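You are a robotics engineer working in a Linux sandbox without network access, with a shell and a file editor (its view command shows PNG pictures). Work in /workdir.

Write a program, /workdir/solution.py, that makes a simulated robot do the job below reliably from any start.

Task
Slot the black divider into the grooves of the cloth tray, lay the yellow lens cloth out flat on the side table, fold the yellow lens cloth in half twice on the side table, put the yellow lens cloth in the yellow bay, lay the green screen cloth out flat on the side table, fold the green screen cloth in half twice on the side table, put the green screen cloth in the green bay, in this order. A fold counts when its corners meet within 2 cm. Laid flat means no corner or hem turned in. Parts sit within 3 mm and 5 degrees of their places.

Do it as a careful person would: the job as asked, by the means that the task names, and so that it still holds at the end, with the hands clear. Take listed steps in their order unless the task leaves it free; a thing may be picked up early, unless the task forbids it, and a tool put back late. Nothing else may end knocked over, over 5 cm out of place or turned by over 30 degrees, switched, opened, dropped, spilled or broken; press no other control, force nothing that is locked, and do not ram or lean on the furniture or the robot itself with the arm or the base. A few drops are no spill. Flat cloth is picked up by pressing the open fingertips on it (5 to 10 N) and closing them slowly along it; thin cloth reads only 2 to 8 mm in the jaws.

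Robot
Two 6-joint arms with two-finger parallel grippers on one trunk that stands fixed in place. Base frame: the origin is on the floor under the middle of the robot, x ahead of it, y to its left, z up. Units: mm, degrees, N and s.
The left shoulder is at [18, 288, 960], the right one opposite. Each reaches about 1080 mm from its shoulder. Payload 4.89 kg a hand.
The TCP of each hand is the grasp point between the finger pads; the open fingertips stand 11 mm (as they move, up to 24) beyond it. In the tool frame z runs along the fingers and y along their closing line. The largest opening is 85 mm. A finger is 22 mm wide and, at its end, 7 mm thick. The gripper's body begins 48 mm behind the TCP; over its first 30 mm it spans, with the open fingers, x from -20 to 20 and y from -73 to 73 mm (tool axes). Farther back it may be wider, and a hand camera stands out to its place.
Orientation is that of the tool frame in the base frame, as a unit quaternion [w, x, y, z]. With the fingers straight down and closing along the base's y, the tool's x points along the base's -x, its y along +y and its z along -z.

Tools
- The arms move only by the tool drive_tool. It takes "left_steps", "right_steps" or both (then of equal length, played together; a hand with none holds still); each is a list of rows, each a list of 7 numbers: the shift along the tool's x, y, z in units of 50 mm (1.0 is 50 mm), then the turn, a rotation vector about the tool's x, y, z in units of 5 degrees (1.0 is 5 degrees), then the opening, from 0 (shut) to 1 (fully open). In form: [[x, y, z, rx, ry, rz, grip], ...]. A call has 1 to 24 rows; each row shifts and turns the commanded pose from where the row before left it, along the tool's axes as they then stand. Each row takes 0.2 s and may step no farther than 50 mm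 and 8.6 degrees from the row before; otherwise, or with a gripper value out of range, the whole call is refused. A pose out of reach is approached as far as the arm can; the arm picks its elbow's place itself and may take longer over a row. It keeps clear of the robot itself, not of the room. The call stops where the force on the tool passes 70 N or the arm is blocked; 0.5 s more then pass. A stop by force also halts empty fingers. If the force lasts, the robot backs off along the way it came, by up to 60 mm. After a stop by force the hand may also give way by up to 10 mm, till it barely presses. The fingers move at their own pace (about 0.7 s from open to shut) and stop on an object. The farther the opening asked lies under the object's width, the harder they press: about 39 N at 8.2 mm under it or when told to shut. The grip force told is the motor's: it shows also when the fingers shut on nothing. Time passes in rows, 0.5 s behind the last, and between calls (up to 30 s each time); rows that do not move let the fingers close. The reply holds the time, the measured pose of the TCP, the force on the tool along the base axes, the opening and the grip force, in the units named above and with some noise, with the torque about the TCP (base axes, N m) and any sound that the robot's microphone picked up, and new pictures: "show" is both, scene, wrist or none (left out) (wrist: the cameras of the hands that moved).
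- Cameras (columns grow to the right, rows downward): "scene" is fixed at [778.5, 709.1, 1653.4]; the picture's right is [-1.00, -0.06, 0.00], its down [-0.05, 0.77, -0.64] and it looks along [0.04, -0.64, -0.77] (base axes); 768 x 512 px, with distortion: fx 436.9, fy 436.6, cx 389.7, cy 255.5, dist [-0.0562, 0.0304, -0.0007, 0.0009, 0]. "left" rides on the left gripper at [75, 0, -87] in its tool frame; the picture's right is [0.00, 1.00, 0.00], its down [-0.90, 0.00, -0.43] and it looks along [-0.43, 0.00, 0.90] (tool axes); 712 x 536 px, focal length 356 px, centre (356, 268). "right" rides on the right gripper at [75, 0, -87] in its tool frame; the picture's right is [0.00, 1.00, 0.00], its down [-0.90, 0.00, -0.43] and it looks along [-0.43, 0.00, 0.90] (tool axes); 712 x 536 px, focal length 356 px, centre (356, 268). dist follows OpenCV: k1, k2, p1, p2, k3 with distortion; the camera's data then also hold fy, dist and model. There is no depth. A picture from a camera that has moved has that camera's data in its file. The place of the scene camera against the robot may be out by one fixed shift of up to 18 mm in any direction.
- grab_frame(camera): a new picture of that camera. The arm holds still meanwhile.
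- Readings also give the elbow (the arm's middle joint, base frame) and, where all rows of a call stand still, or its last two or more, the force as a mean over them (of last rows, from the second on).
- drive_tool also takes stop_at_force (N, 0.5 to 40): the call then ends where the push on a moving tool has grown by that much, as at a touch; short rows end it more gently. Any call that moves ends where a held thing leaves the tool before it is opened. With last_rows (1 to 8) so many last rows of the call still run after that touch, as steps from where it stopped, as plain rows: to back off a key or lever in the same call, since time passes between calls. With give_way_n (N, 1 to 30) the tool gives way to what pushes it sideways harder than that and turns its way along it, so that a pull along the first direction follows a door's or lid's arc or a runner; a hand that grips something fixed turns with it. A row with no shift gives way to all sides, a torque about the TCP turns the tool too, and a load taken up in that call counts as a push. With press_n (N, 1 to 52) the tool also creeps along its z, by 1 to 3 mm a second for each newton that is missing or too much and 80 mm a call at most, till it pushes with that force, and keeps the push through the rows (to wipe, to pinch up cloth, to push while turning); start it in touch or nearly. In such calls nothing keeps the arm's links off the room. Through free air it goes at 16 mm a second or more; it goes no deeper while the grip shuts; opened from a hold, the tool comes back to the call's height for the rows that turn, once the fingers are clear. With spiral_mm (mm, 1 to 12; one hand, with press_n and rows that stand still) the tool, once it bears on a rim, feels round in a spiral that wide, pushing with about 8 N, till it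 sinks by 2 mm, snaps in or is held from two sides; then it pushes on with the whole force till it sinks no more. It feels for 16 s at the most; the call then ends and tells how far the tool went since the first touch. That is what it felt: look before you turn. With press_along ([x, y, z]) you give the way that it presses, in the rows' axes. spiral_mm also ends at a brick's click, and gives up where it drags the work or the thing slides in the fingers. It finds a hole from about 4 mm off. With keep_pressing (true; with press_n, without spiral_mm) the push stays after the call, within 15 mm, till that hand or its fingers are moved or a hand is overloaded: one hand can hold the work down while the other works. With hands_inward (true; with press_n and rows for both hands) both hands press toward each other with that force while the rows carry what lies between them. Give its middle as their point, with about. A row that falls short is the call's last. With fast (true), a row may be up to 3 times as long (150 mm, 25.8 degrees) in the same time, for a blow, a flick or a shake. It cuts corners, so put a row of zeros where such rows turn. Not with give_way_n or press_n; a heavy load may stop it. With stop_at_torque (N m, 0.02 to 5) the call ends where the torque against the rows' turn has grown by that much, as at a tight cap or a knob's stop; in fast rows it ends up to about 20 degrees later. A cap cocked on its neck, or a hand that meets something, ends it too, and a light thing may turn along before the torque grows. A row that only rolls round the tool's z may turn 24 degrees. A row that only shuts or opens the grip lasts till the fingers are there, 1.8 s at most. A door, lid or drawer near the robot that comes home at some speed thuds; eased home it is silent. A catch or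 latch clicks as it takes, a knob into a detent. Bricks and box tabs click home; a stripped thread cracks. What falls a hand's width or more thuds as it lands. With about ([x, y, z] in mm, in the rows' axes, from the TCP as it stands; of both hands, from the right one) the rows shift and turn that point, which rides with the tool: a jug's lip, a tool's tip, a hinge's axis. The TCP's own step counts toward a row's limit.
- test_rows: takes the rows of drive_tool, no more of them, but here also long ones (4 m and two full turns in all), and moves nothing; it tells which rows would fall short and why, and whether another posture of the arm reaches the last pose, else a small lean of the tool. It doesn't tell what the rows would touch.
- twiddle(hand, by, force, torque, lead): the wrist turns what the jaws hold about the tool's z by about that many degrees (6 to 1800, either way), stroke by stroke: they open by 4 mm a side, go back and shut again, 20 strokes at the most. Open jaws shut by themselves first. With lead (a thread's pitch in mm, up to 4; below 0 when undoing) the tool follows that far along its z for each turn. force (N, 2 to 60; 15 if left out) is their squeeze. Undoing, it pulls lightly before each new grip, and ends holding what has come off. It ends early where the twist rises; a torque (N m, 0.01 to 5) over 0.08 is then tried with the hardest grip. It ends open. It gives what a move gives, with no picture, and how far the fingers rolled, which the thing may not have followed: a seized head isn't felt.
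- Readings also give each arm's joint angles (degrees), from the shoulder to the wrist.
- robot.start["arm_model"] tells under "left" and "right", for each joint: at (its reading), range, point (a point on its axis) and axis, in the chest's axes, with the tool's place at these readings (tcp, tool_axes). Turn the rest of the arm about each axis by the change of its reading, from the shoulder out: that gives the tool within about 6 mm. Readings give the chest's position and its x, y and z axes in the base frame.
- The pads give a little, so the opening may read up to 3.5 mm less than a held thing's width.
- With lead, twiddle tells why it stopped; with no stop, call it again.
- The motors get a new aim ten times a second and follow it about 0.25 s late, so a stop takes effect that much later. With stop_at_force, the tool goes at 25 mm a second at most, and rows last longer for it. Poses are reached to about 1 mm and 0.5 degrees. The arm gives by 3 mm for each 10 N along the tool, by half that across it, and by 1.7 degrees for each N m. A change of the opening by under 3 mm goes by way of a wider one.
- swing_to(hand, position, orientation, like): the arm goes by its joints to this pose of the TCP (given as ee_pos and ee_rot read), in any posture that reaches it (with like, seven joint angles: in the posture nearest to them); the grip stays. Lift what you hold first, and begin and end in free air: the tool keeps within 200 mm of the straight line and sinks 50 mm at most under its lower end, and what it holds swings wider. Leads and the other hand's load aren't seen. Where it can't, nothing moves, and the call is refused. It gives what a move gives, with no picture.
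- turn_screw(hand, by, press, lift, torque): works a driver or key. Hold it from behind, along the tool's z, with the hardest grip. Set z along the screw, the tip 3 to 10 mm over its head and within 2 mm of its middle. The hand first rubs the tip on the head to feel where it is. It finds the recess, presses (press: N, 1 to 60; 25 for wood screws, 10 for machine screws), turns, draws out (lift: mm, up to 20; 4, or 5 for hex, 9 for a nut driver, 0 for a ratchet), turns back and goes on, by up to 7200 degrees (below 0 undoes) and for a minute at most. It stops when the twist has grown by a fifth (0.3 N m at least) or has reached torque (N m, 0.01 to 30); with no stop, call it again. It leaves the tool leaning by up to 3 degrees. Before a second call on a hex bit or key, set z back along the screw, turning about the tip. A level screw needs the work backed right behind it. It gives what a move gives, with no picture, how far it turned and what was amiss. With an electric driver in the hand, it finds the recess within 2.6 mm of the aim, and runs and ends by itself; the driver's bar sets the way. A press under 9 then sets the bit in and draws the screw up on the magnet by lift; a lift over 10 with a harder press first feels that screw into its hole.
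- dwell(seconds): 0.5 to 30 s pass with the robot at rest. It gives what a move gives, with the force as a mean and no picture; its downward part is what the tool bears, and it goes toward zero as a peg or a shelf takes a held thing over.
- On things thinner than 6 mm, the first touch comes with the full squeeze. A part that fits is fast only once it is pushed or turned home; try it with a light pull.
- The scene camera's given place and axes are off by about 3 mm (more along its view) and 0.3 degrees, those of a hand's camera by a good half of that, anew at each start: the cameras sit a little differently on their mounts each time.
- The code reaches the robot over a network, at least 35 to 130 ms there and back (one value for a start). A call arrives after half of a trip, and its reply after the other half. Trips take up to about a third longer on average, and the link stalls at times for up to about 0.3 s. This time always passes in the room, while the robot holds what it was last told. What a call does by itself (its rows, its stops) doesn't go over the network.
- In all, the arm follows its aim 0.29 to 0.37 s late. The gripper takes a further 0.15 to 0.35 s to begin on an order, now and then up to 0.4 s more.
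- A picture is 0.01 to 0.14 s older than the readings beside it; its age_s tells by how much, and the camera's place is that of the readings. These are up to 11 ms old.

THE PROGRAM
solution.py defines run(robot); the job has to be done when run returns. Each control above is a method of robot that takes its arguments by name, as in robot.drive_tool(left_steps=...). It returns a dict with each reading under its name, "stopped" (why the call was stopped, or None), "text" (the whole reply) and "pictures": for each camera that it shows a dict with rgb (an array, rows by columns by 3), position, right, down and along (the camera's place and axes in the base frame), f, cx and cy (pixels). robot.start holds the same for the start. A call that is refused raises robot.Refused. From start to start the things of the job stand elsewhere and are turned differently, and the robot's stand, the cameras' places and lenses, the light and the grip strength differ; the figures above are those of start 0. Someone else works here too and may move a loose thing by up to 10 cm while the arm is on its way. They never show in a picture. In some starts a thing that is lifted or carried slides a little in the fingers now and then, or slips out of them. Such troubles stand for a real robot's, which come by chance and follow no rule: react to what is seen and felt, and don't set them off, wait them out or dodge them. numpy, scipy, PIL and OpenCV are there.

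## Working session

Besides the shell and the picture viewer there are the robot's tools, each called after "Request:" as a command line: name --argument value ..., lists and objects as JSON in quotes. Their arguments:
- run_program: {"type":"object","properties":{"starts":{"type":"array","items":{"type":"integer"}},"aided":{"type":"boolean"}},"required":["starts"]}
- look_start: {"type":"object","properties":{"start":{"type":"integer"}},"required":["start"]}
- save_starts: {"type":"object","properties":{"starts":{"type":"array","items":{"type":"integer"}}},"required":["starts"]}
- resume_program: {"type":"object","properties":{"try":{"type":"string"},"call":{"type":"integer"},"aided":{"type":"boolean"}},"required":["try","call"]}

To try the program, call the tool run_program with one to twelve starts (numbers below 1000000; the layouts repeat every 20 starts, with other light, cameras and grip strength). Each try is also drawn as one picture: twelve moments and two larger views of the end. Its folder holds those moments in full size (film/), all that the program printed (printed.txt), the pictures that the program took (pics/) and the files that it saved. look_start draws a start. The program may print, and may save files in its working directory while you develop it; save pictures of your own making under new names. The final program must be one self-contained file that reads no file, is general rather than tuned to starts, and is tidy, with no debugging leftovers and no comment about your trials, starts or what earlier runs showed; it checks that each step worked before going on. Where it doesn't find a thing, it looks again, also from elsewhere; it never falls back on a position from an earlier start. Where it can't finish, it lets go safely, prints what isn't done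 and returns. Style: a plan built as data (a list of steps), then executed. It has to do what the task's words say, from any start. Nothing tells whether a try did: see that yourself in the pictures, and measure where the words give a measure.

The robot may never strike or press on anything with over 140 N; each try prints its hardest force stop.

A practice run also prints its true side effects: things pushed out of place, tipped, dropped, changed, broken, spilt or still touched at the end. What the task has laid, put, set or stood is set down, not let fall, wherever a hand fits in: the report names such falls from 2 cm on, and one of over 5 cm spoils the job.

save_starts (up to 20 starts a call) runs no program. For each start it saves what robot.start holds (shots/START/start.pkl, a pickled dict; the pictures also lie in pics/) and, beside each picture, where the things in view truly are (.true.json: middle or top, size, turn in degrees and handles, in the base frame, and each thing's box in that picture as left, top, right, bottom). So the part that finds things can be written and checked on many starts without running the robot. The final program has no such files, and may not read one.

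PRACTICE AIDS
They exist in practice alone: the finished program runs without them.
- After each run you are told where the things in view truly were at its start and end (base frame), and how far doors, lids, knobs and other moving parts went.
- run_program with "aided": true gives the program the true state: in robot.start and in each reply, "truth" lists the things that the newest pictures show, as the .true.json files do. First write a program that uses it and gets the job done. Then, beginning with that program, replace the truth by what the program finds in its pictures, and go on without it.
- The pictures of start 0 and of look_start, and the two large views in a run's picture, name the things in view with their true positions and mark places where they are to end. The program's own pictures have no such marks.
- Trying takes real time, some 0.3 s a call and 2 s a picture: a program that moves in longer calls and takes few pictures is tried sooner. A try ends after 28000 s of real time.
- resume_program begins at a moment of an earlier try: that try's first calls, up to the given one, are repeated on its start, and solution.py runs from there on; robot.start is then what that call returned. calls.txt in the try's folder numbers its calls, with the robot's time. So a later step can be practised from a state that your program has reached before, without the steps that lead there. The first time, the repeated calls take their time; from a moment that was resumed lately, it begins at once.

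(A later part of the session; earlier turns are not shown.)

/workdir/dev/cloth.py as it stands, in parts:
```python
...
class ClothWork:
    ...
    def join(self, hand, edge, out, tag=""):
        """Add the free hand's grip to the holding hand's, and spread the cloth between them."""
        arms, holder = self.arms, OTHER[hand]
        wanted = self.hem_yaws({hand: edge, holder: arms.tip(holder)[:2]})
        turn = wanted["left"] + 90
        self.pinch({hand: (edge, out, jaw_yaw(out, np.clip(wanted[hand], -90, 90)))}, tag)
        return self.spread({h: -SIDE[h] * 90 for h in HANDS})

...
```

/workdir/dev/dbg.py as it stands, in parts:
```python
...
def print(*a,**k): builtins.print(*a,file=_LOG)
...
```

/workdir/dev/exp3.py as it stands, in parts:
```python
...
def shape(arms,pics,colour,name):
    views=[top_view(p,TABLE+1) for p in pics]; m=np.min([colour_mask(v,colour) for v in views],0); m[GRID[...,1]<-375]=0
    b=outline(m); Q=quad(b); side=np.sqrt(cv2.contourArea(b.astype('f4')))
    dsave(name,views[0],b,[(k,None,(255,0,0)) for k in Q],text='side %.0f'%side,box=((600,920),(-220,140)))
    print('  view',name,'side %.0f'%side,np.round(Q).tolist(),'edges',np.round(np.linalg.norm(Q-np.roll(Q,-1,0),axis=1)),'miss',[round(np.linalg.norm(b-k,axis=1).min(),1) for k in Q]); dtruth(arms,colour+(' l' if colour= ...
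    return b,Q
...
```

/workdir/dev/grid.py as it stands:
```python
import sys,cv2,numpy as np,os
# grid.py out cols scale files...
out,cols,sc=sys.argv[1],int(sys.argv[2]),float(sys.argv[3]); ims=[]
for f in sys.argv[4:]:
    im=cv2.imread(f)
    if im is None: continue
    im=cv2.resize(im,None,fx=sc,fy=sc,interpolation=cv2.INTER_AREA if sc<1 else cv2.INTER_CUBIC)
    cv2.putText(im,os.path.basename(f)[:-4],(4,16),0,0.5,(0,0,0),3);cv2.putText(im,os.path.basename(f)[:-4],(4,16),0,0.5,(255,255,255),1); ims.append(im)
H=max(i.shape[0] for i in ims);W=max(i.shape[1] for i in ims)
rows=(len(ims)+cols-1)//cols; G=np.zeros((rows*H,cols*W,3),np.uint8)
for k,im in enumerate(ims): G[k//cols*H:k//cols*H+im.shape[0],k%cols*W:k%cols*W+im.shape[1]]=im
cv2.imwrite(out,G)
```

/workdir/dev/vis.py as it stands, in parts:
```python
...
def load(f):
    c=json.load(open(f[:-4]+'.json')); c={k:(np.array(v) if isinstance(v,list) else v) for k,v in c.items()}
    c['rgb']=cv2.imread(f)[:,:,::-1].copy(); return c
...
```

Request:
run_program --starts '[200,201,202,203,204,205,206,207,208,209,210,211]' --aided true

```text
start 200: the program ran to its end; ended at 460 s after 170 calls; force stops 0; side effects: none; picture: runs/009_start200/film.png
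truly, at the start (base frame, mm): black divider middle [698.0, -177.0, 767.0], turned -90.0 degrees; yellow lens cloth middle [875.0, 17.0, 759.0]; side table top [860.0, -35.0, 740.0], turned 0.0 degrees; yellow bay top [734.0, -455.0, 744.0], turned -90.0 degrees; green screen cloth middle [827.0, -300.0, 757.0]; green bay top [905.0, -455.0, 744.0], turned -90.0 degrees; cloth tray middle [820.0, -455.0, 760.0], turned -90.0 degrees; divider stand middle [698.0, -176.0, 747.0], turned -90.0 degrees
truly, at the end (base frame, mm): black divider middle [648.0, 329.0, 767.0], turned -90.0 degrees; yellow lens cloth middle [747.0, -113.0, 749.0]; side table top [860.0, -35.0, 740.0], turned 0.0 degrees; yellow bay top [734.0, -455.0, 744.0], turned -90.0 degrees; green screen cloth middle [832.0, -300.0, 757.0]; green bay top [905.0, -455.0, 744.0], turned -90.0 degrees; cloth tray middle [820.0, -455.0, 760.0], turned -90.0 degrees; divider stand middle [647.0, 330.0, 747.0], turned -90.0 degrees; new carbon filter middle [981.0, -136.0, 745.0], turned 20.0 degrees; microfibre cloth middle [861.0, 271.0, 743.0]

start 201: the program ran to its end; ended at 497 s after 172 calls; force stops 0; side effects: none; picture: runs/009_start201/film.png
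truly, at the start (base frame, mm): black divider middle [661.0, -270.0, 767.0], turned -90.0 degrees; yellow lens cloth middle [875.0, 17.0, 759.0]; side table top [860.0, -35.0, 740.0], turned 0.0 degrees; yellow bay top [734.0, -455.0, 744.0], turned -90.0 degrees; green screen cloth middle [827.0, -300.0, 757.0]; green bay top [905.0, -455.0, 744.0], turned -90.0 degrees; microfibre cloth middle [861.0, 271.0, 743.0]; divider stand middle [661.0, -269.0, 747.0], turned -90.0 degrees
truly, at the end (base frame, mm): black divider middle [646.0, 328.0, 767.0], turned -90.0 degrees; yellow lens cloth middle [741.0, -461.0, 763.0]; side table top [860.0, -35.0, 740.0], turned 0.0 degrees; yellow bay top [734.0, -455.0, 744.0], turned -90.0 degrees; green screen cloth middle [756.0, -45.0, 743.0]; green bay top [905.0, -455.0, 744.0], turned -90.0 degrees; new carbon filter middle [981.0, -136.0, 745.0], turned 20.0 degrees; microfibre cloth middle [861.0, 271.0, 743.0]; cloth tray middle [820.0, -455.0, 760.0], turned -90.0 degrees; divider stand middle [646.0, 330.0, 747.0], turned -90.0 degrees

start 202: the program ran to its end; ended at 535 s after 198 calls; force stops 0; side effects: none; picture: runs/009_start202/film.png
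truly, at the start (base frame, mm): black divider middle [659.0, -268.0, 767.0], turned -87.0 degrees; yellow lens cloth middle [875.0, 17.0, 759.0]; side table top [860.0, -35.0, 740.0], turned 0.0 degrees; yellow bay top [734.0, -455.0, 744.0], turned -90.0 degrees; green screen cloth middle [827.0, -300.0, 757.0]; green bay top [905.0, -455.0, 744.0], turned -90.0 degrees; divider stand middle [659.0, -267.0, 747.0], turned -87.0 degrees; cloth tray middle [820.0, -455.0, 760.0], turned -90.0 degrees; microfibre cloth middle [861.0, 271.0, 743.0]
truly, at the end (base frame, mm): black divider middle [652.0, 330.0, 767.0], turned -90.0 degrees; yellow lens cloth middle [771.0, -70.0, 748.0]; side table top [860.0, -35.0, 740.0], turned 0.0 degrees; yellow bay top [734.0, -455.0, 744.0], turned -90.0 degrees; green screen cloth middle [832.0, -300.0, 756.0]; green bay top [905.0, -455.0, 744.0], turned -90.0 degrees; new carbon filter middle [981.0, -136.0, 745.0], turned 20.0 degrees; cloth tray middle [820.0, -455.0, 760.0], turned -90.0 degrees; microfibre cloth middle [861.0, 271.0, 743.0]; divider stand middle [652.0, 331.0, 747.0], turned -90.0 degrees

start 203: the program ran to its end; ended at 456 s after 157 calls; force stops 0; side effects: none; picture: runs/009_start203/film.png
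truly, at the start (base frame, mm): black divider middle [667.0, -257.0, 767.0], turned -94.0 degrees; yellow lens cloth middle [875.0, 17.0, 759.0]; side table top [860.0, -35.0, 740.0], turned 0.0 degrees; yellow bay top [734.0, -455.0, 744.0], turned -90.0 degrees; green screen cloth middle [827.0, -300.0, 757.0]; green bay top [905.0, -455.0, 744.0], turned -90.0 degrees; microfibre cloth middle [861.0, 271.0, 743.0]; divider stand middle [667.0, -256.0, 747.0], turned -94.0 degrees; cloth tray middle [820.0, -455.0, 760.0], turned -90.0 degrees
truly, at the end (base frame, mm): black divider middle [643.0, 327.0, 767.0], turned -90.0 degrees; yellow lens cloth middle [754.0, -466.0, 768.0]; side table top [860.0, -35.0, 740.0], turned 0.0 degrees; green screen cloth middle [788.0, 8.0, 746.0]; green bay top [905.0, -455.0, 744.0], turned -90.0 degrees; new carbon filter middle [981.0, -136.0, 745.0], turned 20.0 degrees; microfibre cloth middle [861.0, 271.0, 743.0]; cloth tray middle [820.0, -455.0, 760.0], turned -90.0 degrees; divider stand middle [646.0, 328.0, 747.0], turned -90.0 degrees

start 204: the program ran to its end; ended at 472 s after 170 calls; force stops 0; side effects: none; picture: runs/009_start204/film.png
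truly, at the start (base frame, mm): black divider middle [689.0, -163.0, 767.0], turned -108.0 degrees; yellow lens cloth middle [875.0, 17.0, 759.0]; side table top [860.0, -35.0, 740.0], turned 0.0 degrees; yellow bay top [734.0, -455.0, 744.0], turned -90.0 degrees; green screen cloth middle [827.0, -300.0, 757.0]; green bay top [905.0, -455.0, 744.0], turned -90.0 degrees; cloth tray middle [820.0, -455.0, 760.0], turned -90.0 degrees; divider stand middle [689.0, -161.0, 747.0], turned -108.0 degrees
truly, at the end (base frame, mm): black divider middle [649.0, 327.0, 767.0], turned -91.0 degrees; yellow lens cloth middle [760.0, 30.0, 754.0]; side table top [860.0, -35.0, 740.0], turned 0.0 degrees; yellow bay top [734.0, -455.0, 744.0], turned -90.0 degrees; green screen cloth middle [838.0, -302.0, 757.0]; green bay top [905.0, -455.0, 744.0], turned -90.0 degrees; microfibre cloth middle [861.0, 271.0, 743.0]; divider stand middle [649.0, 328.0, 747.0], turned -91.0 degrees; cloth tray middle [820.0, -455.0, 760.0], turned -90.0 degrees; new carbon filter middle [981.0, -136.0, 745.0], turned 20.0 degrees

start 205: the program ran to its end; ended at 460 s after 173 calls; force stops 0; side effects: none; picture: runs/009_start205/film.png
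truly, at the start (base frame, mm): black divider middle [731.0, -179.0, 767.0], turned -122.0 degrees; yellow lens cloth middle [875.0, 17.0, 759.0]; side table top [860.0, -35.0, 740.0], turned 0.0 degrees; yellow bay top [734.0, -455.0, 744.0], turned -90.0 degrees; green screen cloth middle [827.0, -300.0, 757.0]; green bay top [905.0, -455.0, 744.0], turned -90.0 degrees; divider stand middle [732.0, -178.0, 747.0], turned -122.0 degrees; cloth tray middle [820.0, -455.0, 760.0], turned -90.0 degrees
truly, at the end (base frame, mm): black divider middle [647.0, 331.0, 767.0], turned -90.0 degrees; yellow lens cloth middle [738.0, -459.0, 763.0]; side table top [860.0, -35.0, 740.0], turned 0.0 degrees; yellow bay top [734.0, -455.0, 744.0], turned -90.0 degrees; green screen cloth middle [723.0, 24.0, 752.0]; green bay top [905.0, -455.0, 744.0], turned -90.0 degrees; microfibre cloth middle [861.0, 270.0, 743.0]; divider stand middle [650.0, 332.0, 747.0], turned -90.0 degrees; cloth tray middle [820.0, -455.0, 760.0], turned -90.0 degrees; new carbon filter middle [981.0, -136.0, 745.0], turned 20.0 degrees

start 206: the program ran to its end; ended at 445 s after 165 calls; force stops 0; side effects: none; picture: runs/009_start206/film.png
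truly, at the start (base frame, mm): black divider middle [679.0, -207.0, 767.0], turned -89.0 degrees; yellow lens cloth middle [875.0, 17.0, 759.0]; side table top [860.0, -35.0, 740.0], turned 0.0 degrees; yellow bay top [734.0, -455.0, 744.0], turned -90.0 degrees; green screen cloth middle [827.0, -300.0, 757.0]; green bay top [905.0, -455.0, 744.0], turned -90.0 degrees; divider stand middle [679.0, -205.0, 747.0], turned -89.0 degrees; microfibre cloth middle [861.0, 271.0, 743.0]; cloth tray middle [820.0, -455.0, 760.0], turned -90.0 degrees; new carbon filter middle [981.0, -136.0, 745.0], turned 20.0 degrees
truly, at the end (base frame, mm): black divider middle [648.0, 326.0, 767.0], turned -90.0 degrees; yellow lens cloth middle [738.0, -39.0, 743.0]; side table top [860.0, -35.0, 740.0], turned 0.0 degrees; yellow bay top [734.0, -455.0, 744.0], turned -90.0 degrees; green screen cloth middle [836.0, -302.0, 756.0]; green bay top [905.0, -455.0, 744.0], turned -90.0 degrees; new carbon filter middle [981.0, -136.0, 745.0], turned 20.0 degrees; microfibre cloth middle [861.0, 271.0, 743.0]; cloth tray middle [820.0, -455.0, 760.0], turned -90.0 degrees; divider stand middle [648.0, 327.0, 747.0], turned -90.0 degrees

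start 207: the program ran to its end; ended at 426 s after 148 calls; force stops 0; side effects: none; picture: runs/009_start207/film.png
truly, at the start (base frame, mm): black divider middle [673.0, -267.0, 767.0], turned -85.0 degrees; yellow lens cloth middle [875.0, 17.0, 759.0]; side table top [860.0, -35.0, 740.0], turned 0.0 degrees; yellow bay top [734.0, -455.0, 744.0], turned -90.0 degrees; green screen cloth middle [827.0, -300.0, 757.0]; green bay top [905.0, -455.0, 744.0], turned -90.0 degrees; divider stand middle [673.0, -266.0, 747.0], turned -85.0 degrees; cloth tray middle [820.0, -455.0, 760.0], turned -90.0 degrees
truly, at the end (base frame, mm): black divider middle [645.0, 329.0, 767.0], turned -90.0 degrees; yellow lens cloth middle [742.0, -464.0, 764.0]; side table top [860.0, -35.0, 740.0], turned 0.0 degrees; yellow bay top [734.0, -455.0, 744.0], turned -90.0 degrees; green screen cloth middle [732.0, -122.0, 752.0]; green bay top [905.0, -455.0, 744.0], turned -90.0 degrees; cloth tray middle [820.0, -455.0, 760.0], turned -90.0 degrees; divider stand middle [648.0, 331.0, 747.0], turned -90.0 degrees; new carbon filter middle [981.0, -136.0, 745.0], turned 20.0 degrees; microfibre cloth middle [861.0, 271.0, 743.0]

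start 208: the program ran to its end; ended at 438 s after 156 calls; force stops 0; side effects: none; picture: runs/009_start208/film.png
truly, at the start (base frame, mm): black divider middle [708.0, -196.0, 767.0], turned -113.0 degrees; yellow lens cloth middle [875.0, 17.0, 759.0]; side table top [860.0, -35.0, 740.0], turned 0.0 degrees; yellow bay top [734.0, -455.0, 744.0], turned -90.0 degrees; green screen cloth middle [827.0, -300.0, 757.0]; green bay top [905.0, -455.0, 744.0], turned -90.0 degrees; divider stand middle [708.0, -195.0, 747.0], turned -113.0 degrees; cloth tray middle [820.0, -455.0, 760.0], turned -90.0 degrees; microfibre cloth middle [861.0, 271.0, 743.0]
truly, at the end (base frame, mm): black divider middle [648.0, 329.0, 767.0], turned -90.0 degrees; yellow lens cloth middle [738.0, 36.0, 753.0]; side table top [860.0, -35.0, 740.0], turned 0.0 degrees; yellow bay top [734.0, -455.0, 744.0], turned -90.0 degrees; green screen cloth middle [833.0, -300.0, 756.0]; green bay top [905.0, -455.0, 744.0], turned -90.0 degrees; microfibre cloth middle [861.0, 271.0, 743.0]; divider stand middle [648.0, 331.0, 747.0], turned -90.0 degrees; cloth tray middle [820.0, -455.0, 760.0], turned -90.0 degrees; new carbon filter middle [981.0, -136.0, 745.0], turned 20.0 degrees

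start 209: the program ran to its end; ended at 456 s after 163 calls; force stops 0; side effects: none; picture: runs/009_start209/film.png
truly, at the start (base frame, mm): black divider middle [724.0, -210.0, 767.0], turned -92.0 degrees; yellow lens cloth middle [875.0, 17.0, 759.0]; side table top [860.0, -35.0, 740.0], turned 0.0 degrees; yellow bay top [734.0, -455.0, 744.0], turned -90.0 degrees; green screen cloth middle [827.0, -300.0, 757.0]; green bay top [905.0, -455.0, 744.0], turned -90.0 degrees; cloth tray middle [820.0, -455.0, 760.0], turned -90.0 degrees; divider stand middle [724.0, -209.0, 747.0], turned -92.0 degrees
truly, at the end (base frame, mm): black divider middle [650.0, 326.0, 767.0], turned -90.0 degrees; yellow lens cloth middle [737.0, -460.0, 765.0]; side table top [860.0, -35.0, 740.0], turned 0.0 degrees; yellow bay top [734.0, -455.0, 744.0], turned -90.0 degrees; green screen cloth middle [795.0, -78.0, 747.0]; green bay top [905.0, -455.0, 744.0], turned -90.0 degrees; new carbon filter middle [981.0, -136.0, 745.0], turned 20.0 degrees; microfibre cloth middle [861.0, 271.0, 743.0]; cloth tray middle [820.0, -455.0, 760.0], turned -90.0 degrees; divider stand middle [647.0, 328.0, 747.0], turned -90.0 degrees

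start 210: the program ran to its end; ended at 445 s after 162 calls; force stops 0; side effects: none; picture: runs/009_start210/film.png
truly, at the start (base frame, mm): black divider middle [709.0, -214.0, 767.0], turned -89.0 degrees; yellow lens cloth middle [875.0, 17.0, 759.0]; side table top [860.0, -35.0, 740.0], turned 0.0 degrees; yellow bay top [734.0, -455.0, 744.0], turned -90.0 degrees; green screen cloth middle [827.0, -300.0, 757.0]; green bay top [905.0, -455.0, 744.0], turned -90.0 degrees; cloth tray middle [820.0, -455.0, 760.0], turned -90.0 degrees; divider stand middle [709.0, -213.0, 747.0], turned -89.0 degrees
truly, at the end (base frame, mm): black divider middle [644.0, 331.0, 767.0], turned -90.0 degrees; yellow lens cloth middle [781.0, -49.0, 747.0]; side table top [860.0, -35.0, 740.0], turned 0.0 degrees; green screen cloth middle [827.0, -300.0, 757.0]; green bay top [905.0, -455.0, 744.0], turned -90.0 degrees; new carbon filter middle [981.0, -136.0, 745.0], turned 20.0 degrees; microfibre cloth middle [861.0, 271.0, 743.0]; cloth tray middle [820.0, -455.0, 760.0], turned -90.0 degrees; divider stand middle [648.0, 332.0, 747.0], turned -90.0 degrees

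start 211: the program ran to its end; ended at 335 s after 124 calls; force stops 0; side effects: none; picture: runs/009_start211/film.png
truly, at the start (base frame, mm): black divider middle [666.0, -176.0, 767.0], turned -88.0 degrees; yellow lens cloth middle [875.0, 17.0, 759.0]; side table top [860.0, -35.0, 740.0], turned 0.0 degrees; yellow bay top [734.0, -455.0, 744.0], turned -90.0 degrees; green screen cloth middle [827.0, -300.0, 757.0]; green bay top [905.0, -455.0, 744.0], turned -90.0 degrees; cloth tray middle [820.0, -455.0, 760.0], turned -90.0 degrees; divider stand middle [666.0, -174.0, 747.0], turned -88.0 degrees
truly, at the end (base frame, mm): black divider middle [647.0, 328.0, 767.0], turned -89.0 degrees; yellow lens cloth middle [739.0, -465.0, 765.0]; side table top [860.0, -35.0, 740.0], turned 0.0 degrees; yellow bay top [734.0, -455.0, 744.0], turned -90.0 degrees; green screen cloth middle [884.0, -430.0, 758.0]; green bay top [905.0, -455.0, 744.0], turned -90.0 degrees; cloth tray middle [820.0, -455.0, 760.0], turned -90.0 degrees; divider stand middle [647.0, 329.0, 747.0], turned -89.0 degrees; microfibre cloth middle [861.0, 271.0, 743.0]; new carbon filter middle [981.0, -136.0, 745.0], turned 20.0 degrees
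```

```bash
cd /workdir; cat > dev/sum.py <<'E'
import sys,re,glob
for d in sorted(glob.glob('runs/%s_*'%sys.argv[1])):
    out=[]
    for l in open(d+'/log.txt'):
        l=l.strip()
        if l.startswith('view'):
            p=l.split()
            if p[2].startswith('look'): out.append('|%s %s'%(p[1],p[4])+(' '+p[2][4:] if p[2]!='look' else ''))
        elif l.startswith('PINCH'): out.append(l.split()[1]+'('+','.join(re.findall(r', ([\d.-]+)\)',l))+')')
        elif l.startswith('trail'): p=l.split(); out.append('L%s/%s'%(p[2],p[4]))
        elif l.startswith('taut'): out.append('T'+l.split()[2])
        elif l.startswith(('SETBACK','FLAT','real','NOTE')): out.append(l[:34].replace('SETBACK ','!'))
    print(d[-3:],' '.join(out))
E
python dev/sum.py 009; python dev/grid.py dev/g.png 6 0.55 $(ls runs/009_start211/d*.png)
```

```text
200 |d01 121 heap(1.4) L329/11.1 !the grip was lost |d04 128 heap(1.6) L307/7.1 L297/2.1 tip(2.1) T274 apex(2.0) T184 |d10 229 heap(1.2) L304/4.8 L301/5.2 L303/5.2 tip(2.0) T310 apex(0.0) !the grip was lost |d18 173 heap(1.5) L301/12.7 L285/14.7 L285/14.9 tip(0.6) !the grip was lost |d25 171 heap(4.9) L208/8.8 |d28 169 heap(1.5) L286/7.1 L263/6.6 real 1676.8037781715393
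201 |d01 134 heap(1.9) L235/5.8 |d04 165 heap(1.4) !the grip was lost |d05 144 heap(1.7) L303/2.6 L315/2.1 tip(2.5) T316 apex(1.8) T217 |d11 222 relay(1.6,0.0) !the grip was lost |d12 225 relay(1.8,5.4) |d13 237 relay(1.9,2.0) |d14 237 relay(1.3,2.3) |d15 234 relay(2.1,1.8) |d16 237 relay(1.7,2.1) |d17 238 relay(2.0,1.6) |d18 236 heap(1.8) L307/0.0 tip(2.3) T300 apex(1.7) T196 real 1659.1340849399567
202 |d01 120 heap(0.3) !the grip was lost |d02 124 heap(1.7) L298/8.3 L287/8.1 L295/10.8 tip(0.8) !the grip was lost |d09 128 heap(8.5) L296/8.1 L300/7.4 !the grip was lost |d14 98 heap(3.6) L157/5.4 |d17 129 heap(1.9) L313/2.0 tip(1.7) T295 apex(2.2) T207 |d21 159 heap(0.1) !the grip was lost |d22 166 heap(1.4) L316/1.2 tip(2.0) T314 apex(2.0) T213 |d26 224 heap(1.8) L304/4.8 L282/6.1 L267/6.3 tip(2.5) T279 apex(0.0) !the grip was lost real 1885.1923518180847
203 |d01 134 heap(0.7) !the grip was lost |d02 140 heap(1.8) L311/29.1 L306/26.3 L285/25.1 tip(0.0) !the grip was lost |d09 151 heap(2.2) L299/0.0 tip(2.8) T263 apex(1.9) T177 |d13 208 heap(1.6) L303/0.6 tip(2.3) T306 apex(1.7) T204 |d17 226 relay(2.3,1.9) |d18 238 heap(1.9) L316/0.2 tip(2.6) T307 apex(2.8) T201 real 1723.5448060035706
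204 |d01 117 heap(0.1) !the grip was lost |d02 118 heap(0.0) !the grip was lost |d03 119 heap(0.0) !the grip was lost |d04 120 heap(1.7) L309/0.0 tip(2.6) T317 apex(1.8) T236 |d08 237 relay(2.4,0.0) !the grip was lost |d09 239 relay(1.7,1.6) |d10 236 relay(1.6,2.1) |d11 239 relay(2.6,1.3) |d12 237 relay(1.9,1.0) !the grip was lost |d13 160 heap(2.0) L237/4.7 |d16 150 heap(2.5) L299/2.6 L294/2.9 L245/9.3 |d23 144 heap(2.1) L258/7.3 real 1551.1705663204193
205 |d01 133 heap(1.4) L306/15.2 L319/0.2 tip(0.0) !the grip was lost |d06 164 heap(0.1) !the grip was lost |d07 164 heap(1.9) L298/2.9 L301/4.1 L314/4.8 tip(0.1) !the grip was lost |d14 148 heap(2.5) L226/16.4 |d17 152 heap(1.4) !the grip was lost |d18 111 heap(0.0) !the grip was lost |d19 111 heap(0.0) !the grip was lost |d20 114 heap(0.8) !the grip was lost |d22 137 heap(1.7) L192/16.4 |d25 131 heap(2.2) L265/10.9 L272/4.2 L228/26.2 real 1547.8208649158478
206 |d01 118 heap(0.0) !the grip was lost |d02 120 heap(1.6) L299/0.2 tip(1.9) T321 apex(2.2) T214 |d06 167 heap(1.7) !the grip was lost |d08 144 heap(10.3) L211/12.2 |d11 138 heap(2.3) L212/1.5 |d14 143 heap(1.5) L304/0.5 tip(2.3) T282 apex(2.4) T174 |d18 225 heap(1.0) L305/8.6 L298/9.4 L297/8.1 tip(2.1) T318 apex(1.6) T210 real 1637.8833901882172
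207 |d01 133 heap(2.1) L302/2.9 L305/6.0 L304/21.4 tip(1.6) T324 apex(1.0) T219 |d09 144 heap(2.0) L274/2.8 L291/0.3 tip(2.3) T299 apex(1.3) T177 |d15 186 heap(1.7) L307/10.9 L320/11.6 L294/17.6 tip(0.1) !the grip was lost |d22 153 heap(1.6) L278/3.6 L252/11.6 real 1545.1278874874115
208 |d01 118 heap(1.5) L289/10.4 L288/4.3 L304/13.9 tip(1.6) T325 apex(1.9) T217 |d09 186 heap(1.9) L334/0.5 tip(2.5) !the grip was lost |d12 179 heap(0.0) !the grip was lost |d13 184 heap(2.3) L237/3.1 |d16 167 heap(1.7) L258/0.4 |d19 160 heap(2.1) L302/2.4 tip(2.3) T278 apex(0.0) !the grip was lost |d23 142 heap(1.9) L234/11.6 real 1592.7397503852844
209 |d01 132 heap(0.0) !the grip was lost |d02 136 heap(2.2) L225/4.9 |d05 151 heap(2.4) L215/0.5 |d08 152 heap(1.3) L298/4.1 L302/0.2 tip(9.5) T315 apex(2.2) T199 |d14 225 heap(1.8) L290/8.9 L274/8.7 L277/8.5 tip(1.7) T267 apex(2.0) T202 |d22 158 heap(1.8) L305/0.9 tip(2.5) T301 apex(3.0) T165 real 1713.7716703414917
210 |d01 121 heap(0.0) !the grip was lost |d02 121 heap(4.1) L246/4.4 |d05 141 heap(0.0) !the grip was lost |d06 136 heap(2.0) L272/12.0 L292/9.5 L204/9.0 |d13 148 heap(2.3) L203/37.7 |d16 130 heap(2.1) L199/11.0 |d19 138 heap(0.3) !the grip was lost |d20 141 heap(2.1) L210/10.0 |d23 142 heap(1.8) L265/3.1 L264/14.3 L274/4.6 tip(1.6) T269 apex(1.7) T159 real 1651.6214079856873
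211 |d01 134 heap(0.1) !the grip was lost |d02 134 heap(1.8) L319/0.0 tip(0.1) !the grip was lost |d05 187 heap(1.6) L332/0.1 tip(1.6) T336 apex(1.1) T242 |d09 235 relay(0.2,1.0) !the grip was lost |d10 236 relay(1.6,2.1) |d11 238 FLAT at 255.0 fold1(1.6,1.5) |d14 168 half fold2(2.1) |d17 121 quarter stow(2.3) real 1371.6985306739807
```

View /workdir/dev/g.png

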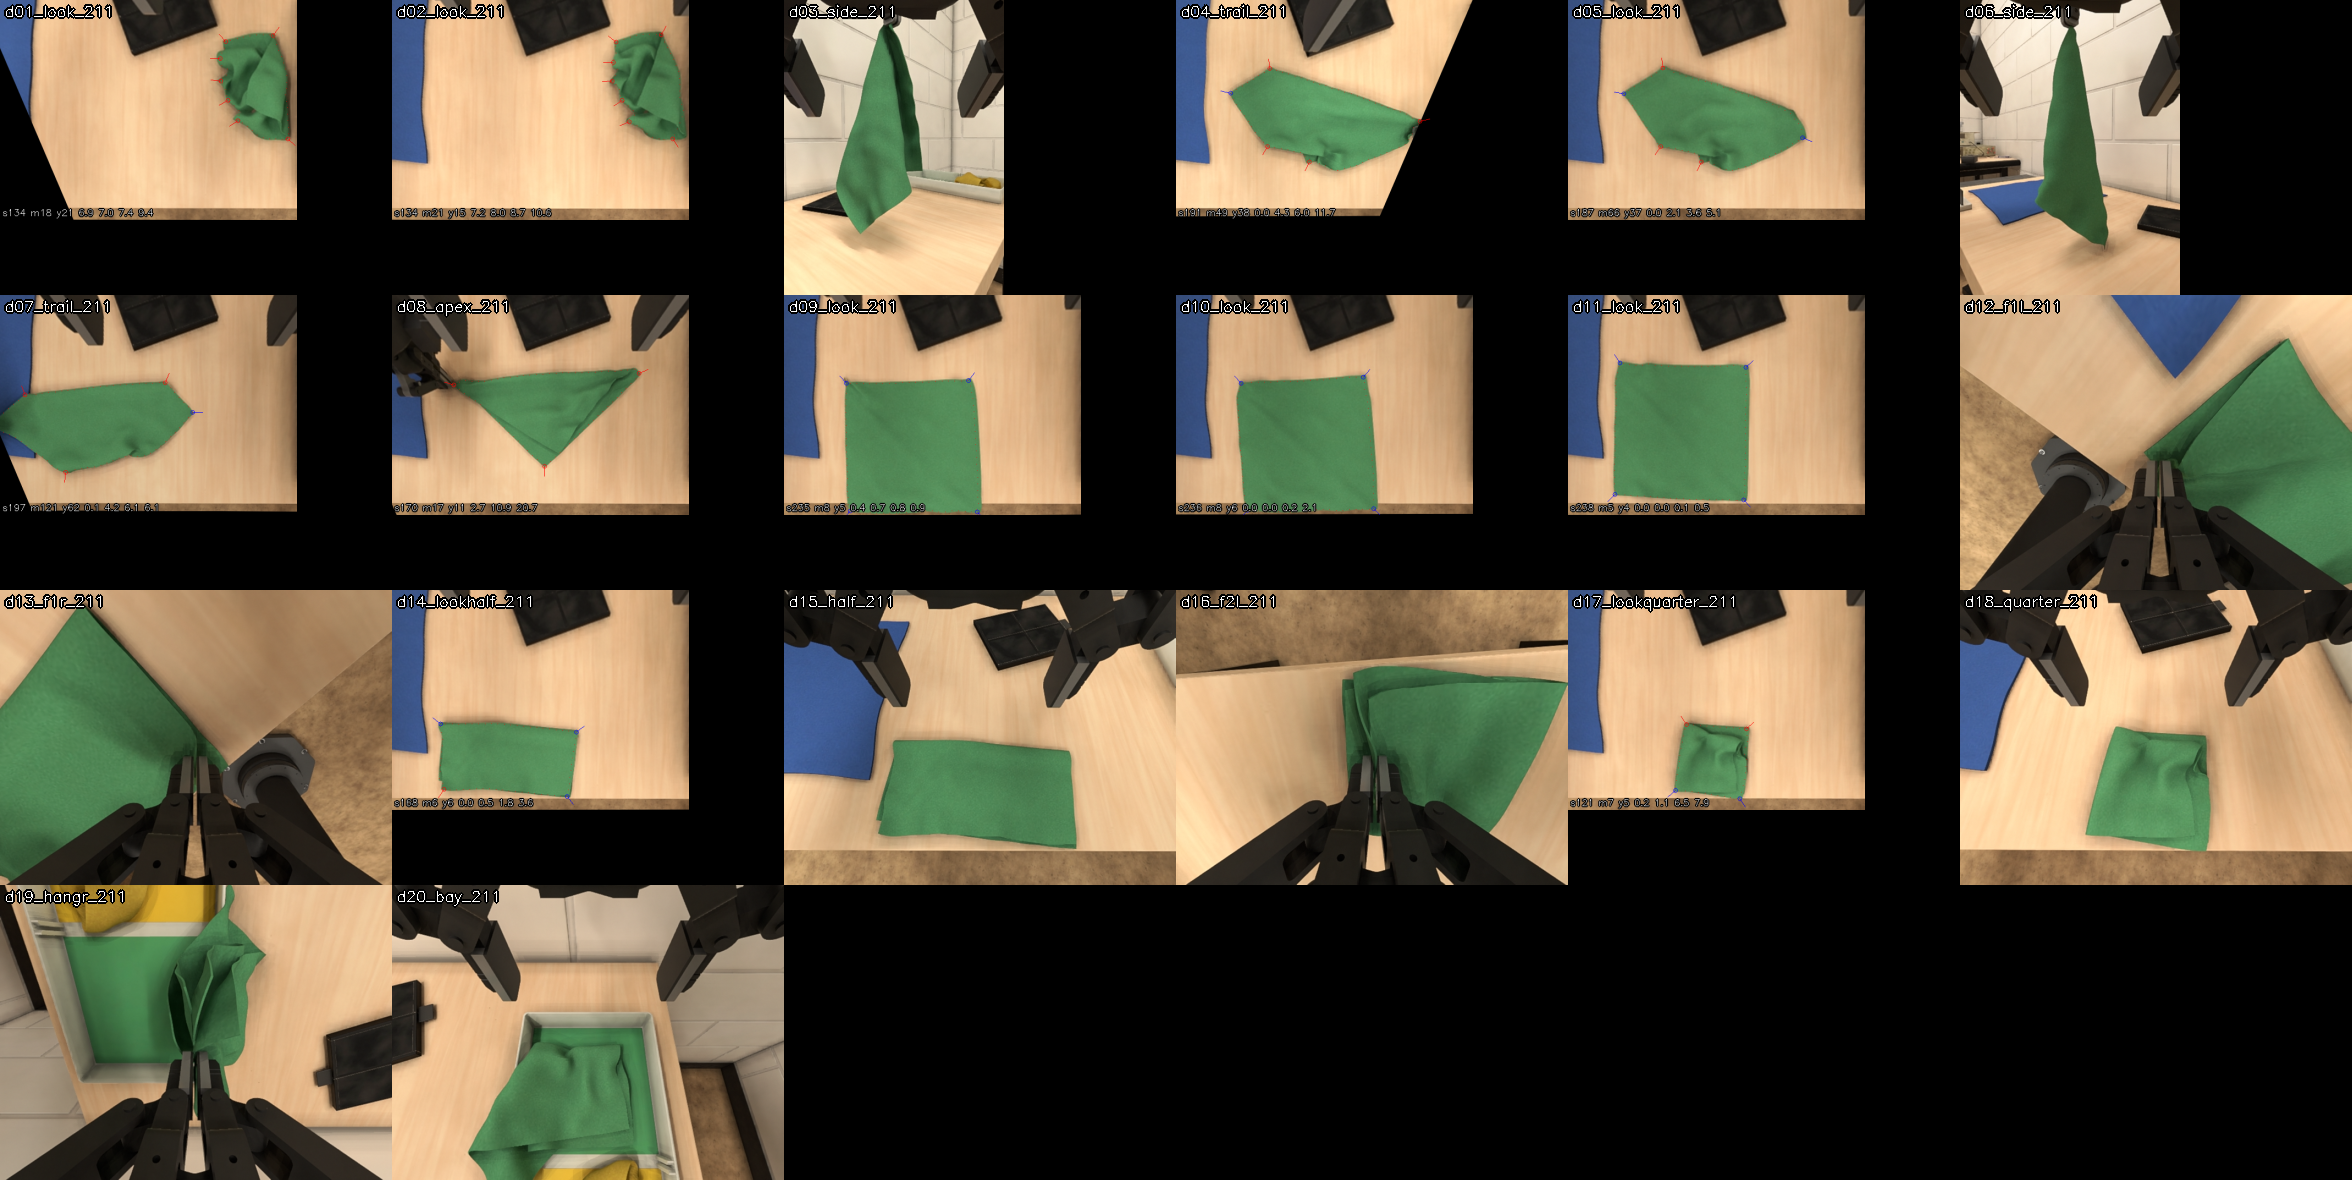

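```bash
cd /workdir; for d in runs/009_*; do stat -c '%y' $d/d01* | cut -c12-19; done | tr '\n' ' '; python dev/grid.py dev/g.png 8 0.42 $(ls runs/009_start201/d{11,12,13,14,15,16,17,18}*.png runs/009_start204/d{08,09,10,11,12}*.png runs/009_start200/d10* runs/009_start202/d26* runs/009_start203/d{13,17,18}* runs/009_start206/d18* runs/009_start209/d14*  runs/009_start202/d{20,21}* runs/009_start206/d{05,06}* runs/009_start207/d{08,09,14,15}* runs/009_start208/d{08,09}* runs/009_start209/d{21,22}* ); grep -h -A1 'look side 23' runs/009_start20[134]/log.txt | cut -c1-250 | grep view
```

```text
17:07:07 17:09:06 17:07:59 17:08:21 17:08:03 17:10:10 17:07:10 17:09:57 17:08:02 17:08:25 17:08:40 17:10:11   view d13 look side 237 sides [236, 234, 243, 238] miss [4.5, 9.8, 7.7, 4.7] stray 7.3
  view d14 look side 237 sides [236, 238, 238, 237] miss [3.6, 8.1, 6.9, 4.4] stray 5.9
  view d15 look side 234 sides [241, 224, 232, 243] miss [7.7, 9.0, 4.0, 9.4] stray 6.8
  view d16 look side 237 sides [232, 235, 240, 240] miss [3.4, 4.6, 8.6, 3.9] stray 6.3
  view d17 look side 238 sides [241, 236, 234, 242] miss [7.8, 7.0, 1.7, 6.0] stray 8.3
  view d18 look side 236 sides [235, 229, 240, 242] miss [3.1, 7.9, 11.4, 5.6] stray 8.3
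  view d18 look side 238 sides [231, 228, 246, 246] miss [1.7, 1.4, 8.1, 3.1] stray 8.4
  view d08 look side 237 sides [232, 234, 238, 245] miss [4.2, 7.5, 1.9, 2.1] stray 5.5
  view d09 look side 239 sides [237, 236, 240, 244] miss [4.9, 8.5, 1.2, 12.3] stray 8.4
  view d10 look side 236 sides [244, 228, 231, 243] miss [5.9, 6.0, 1.5, 6.8] stray 12.3
  view d11 look side 239 sides [245, 235, 234, 242] miss [4.7, 6.8, 1.1, 5.9] stray 7.1
  view d12 look side 237 sides [235, 229, 242, 244] miss [3.0, 0.9, 6.2, 7.7] stray 4.5
```

View /workdir/dev/g.png

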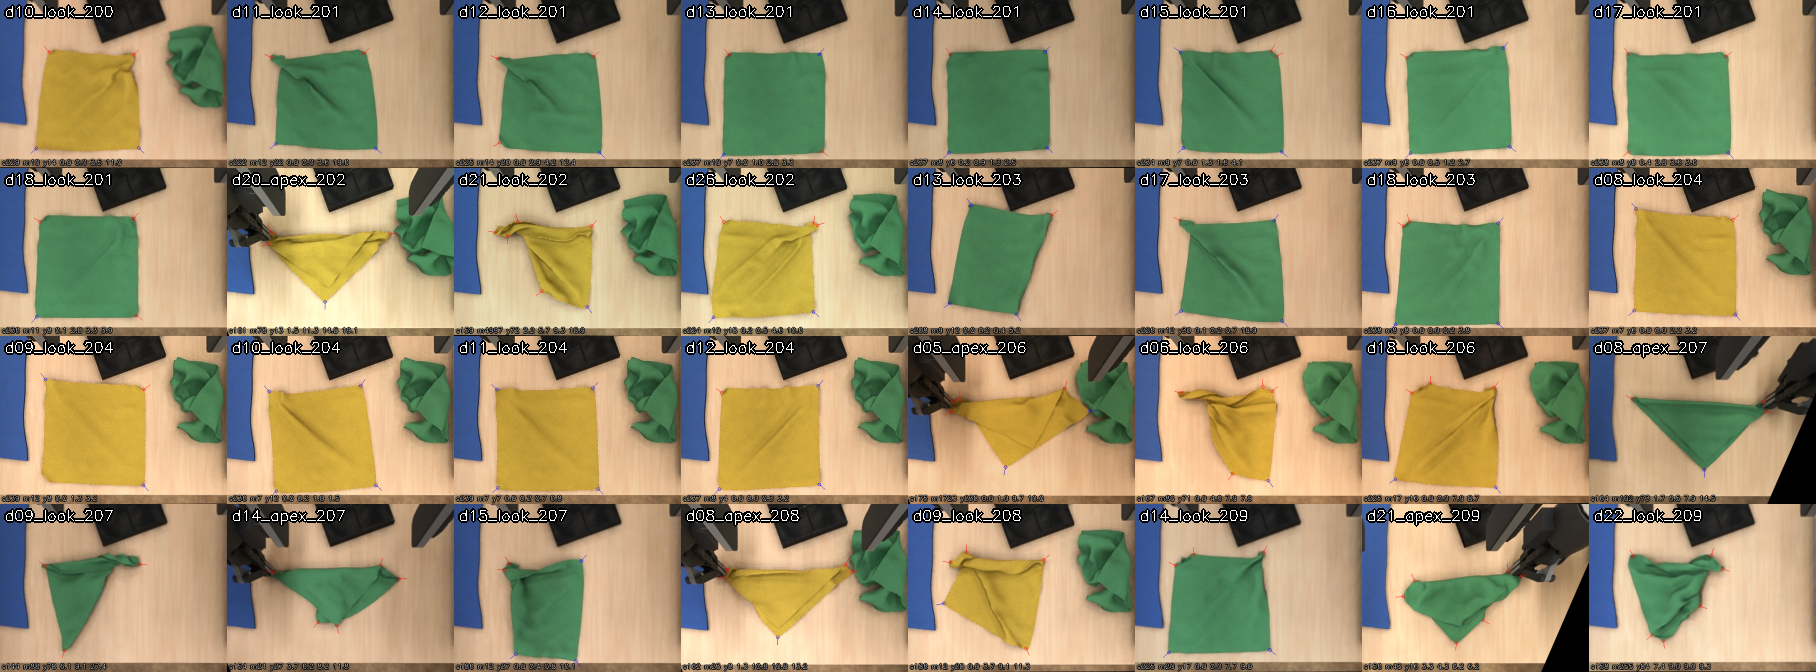

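```bash
cd /workdir; python - <<'E'
import cv2,numpy as np,glob,os,re
ims=[]
for s in (200,202,203,205,207,208,209,210):
    fs=sorted(glob.glob('runs/009_start%d/d*.png'%s)); k=0
    for i,f in enumerate(fs[:-1]):
        if 'side' in f and 'trail' in fs[i+1] and 'look' in fs[i-1] and k<4:
            k+=1
            a=cv2.resize(cv2.imread(f)[:,60:340],None,fx=0.45,fy=0.45,interpolation=cv2.INTER_AREA); b=cv2.imread(fs[i+1])[80:]
            b=cv2.resize(b,(int(b.shape[1]*0.6),int(b.shape[0]*0.6)),interpolation=cv2.INTER_AREA); b=np.vstack([b,np.zeros((a.shape[0]-b.shape[0],b.shape[1],3),'u1')])
            im=np.hstack([a,b]); cv2.putText(im,os.path.basename(f)[:-4],(130,225),0,0.5,(255,255,255),1); ims.append(im)
print(len(ims))
while len(ims)%4: ims.append(ims[0]*0)
cv2.imwrite('dev/g.png',np.vstack([np.hstack(ims[i:i+4]) for i in range(0,len(ims),4)]))
E
```

```text
32
```

View /workdir/dev/g.png

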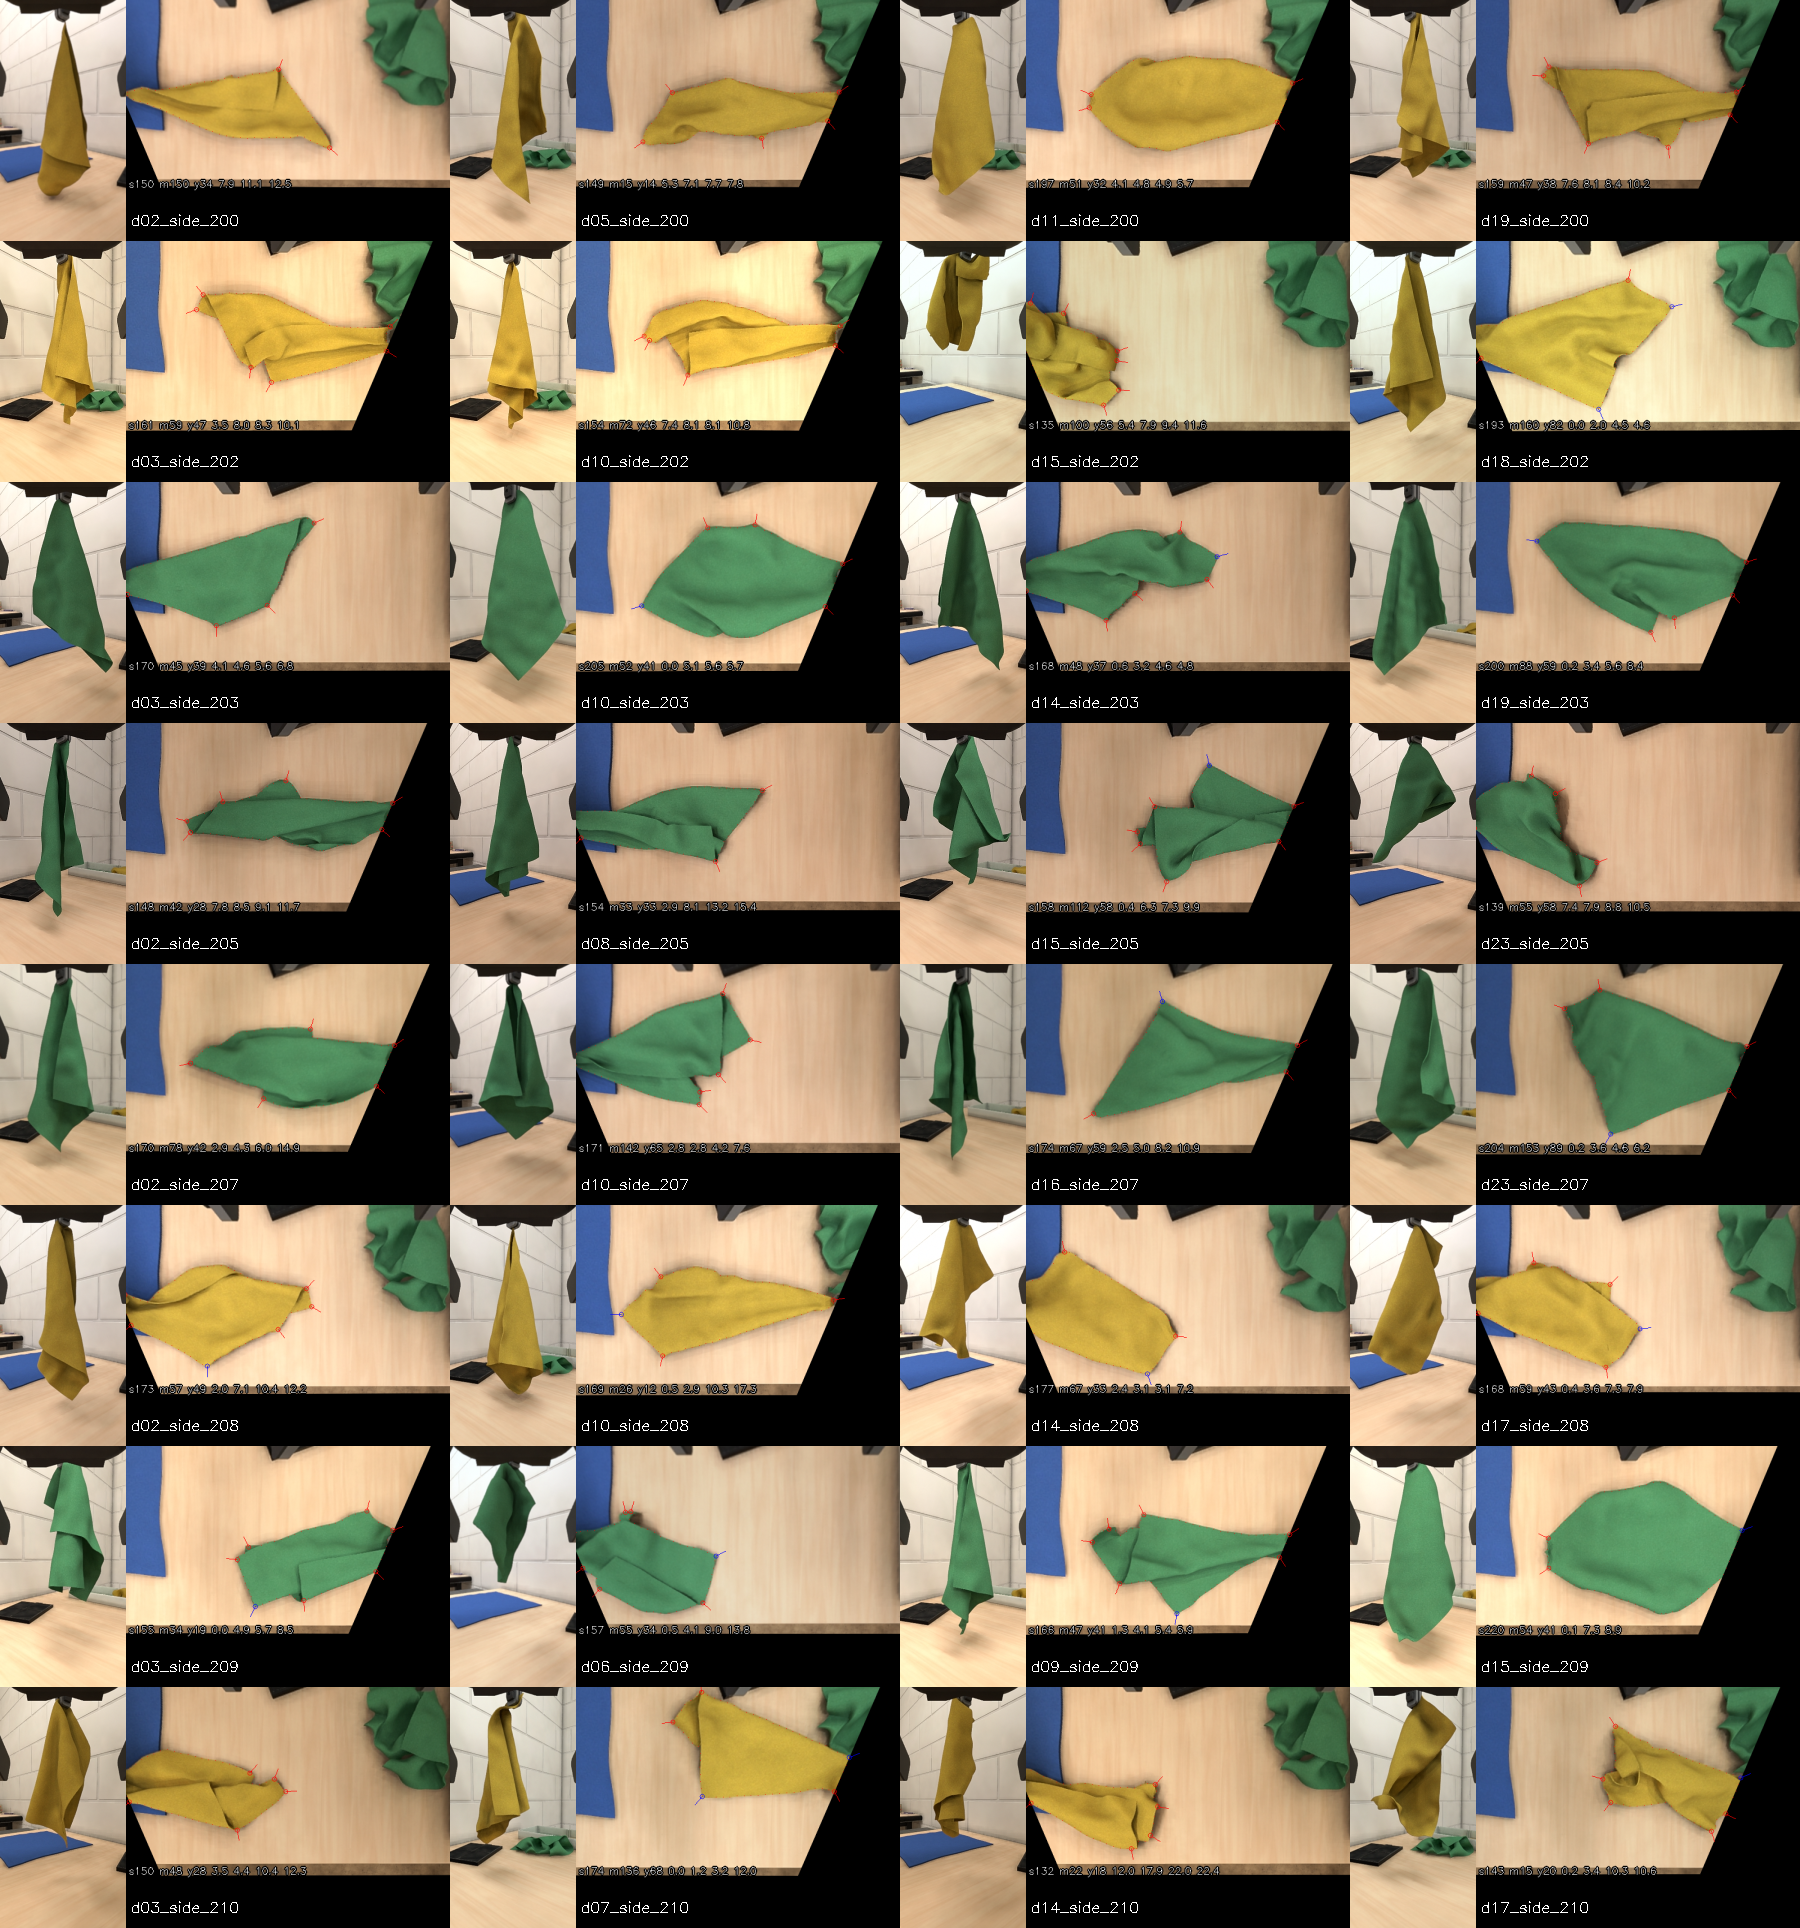

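```bash
cd /workdir; python - <<'E'
import cv2,numpy as np,json,glob
# raw wrist pictures of the look calls in 201 and 204
def looks(d):
    L=sorted(glob.glob(d+'/pics/*_left.png')); out=[]
    for f in L:
        r=f.replace('left','right')
        try:
            a=json.load(open(f[:-3]+'json')); b=json.load(open(r[:-3]+'json'))
        except: continue
        out.append(f)
    return out
a=looks('runs/009_start201'); b=looks('runs/009_start204'); print(a,b)
ims=[]
for f in a[3:11]+b[4:8]:
    im=cv2.imread(f)[::-1,::-1][205:475,315:600]; ims.append(cv2.resize(im,None,fx=1.7,fy=1.7,interpolation=cv2.INTER_CUBIC))
while len(ims)%4: ims.append(ims[0]*0)
cv2.imwrite('dev/g.png',np.vstack([np.hstack(ims[i:i+4]) for i in range(0,len(ims),4)]))
E
```

```text
['runs/009_start201/pics/000_left.png', 'runs/009_start201/pics/015_left.png', 'runs/009_start201/pics/037_left.png', 'runs/009_start201/pics/046_left.png', 'runs/009_start201/pics/097_left.png', 'runs/009_start201/pics/109_left.png', 'runs/009_start201/pics/121_left.png', 'runs/009_start201/pics/133_left.png', 'runs/009_start201/pics/144_left.png', 'runs/009_start201/pics/156_left.png', 'runs/009_start201/pics/168_left.png', 'runs/009_start201/pics/179_left.png'] ['runs/009_start204/pics/000_left.png', 'runs/009_start204/pics/008_left.png', 'runs/009_start204/pics/019_left.png', 'runs/009_start204/pics/029_left.png', 'runs/009_start204/pics/040_left.png', 'runs/009_start204/pics/083_left.png', 'runs/009_start204/pics/096_left.png', 'runs/009_start204/pics/108_left.png', 'runs/009_start204/pics/120_left.png', 'runs/009_start204/pics/133_left.png', 'runs/009_start204/pics/146_left.png', 'runs/009_start204/pics/163_left.png', 'runs/009_start204/pics/195_left.png']
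```

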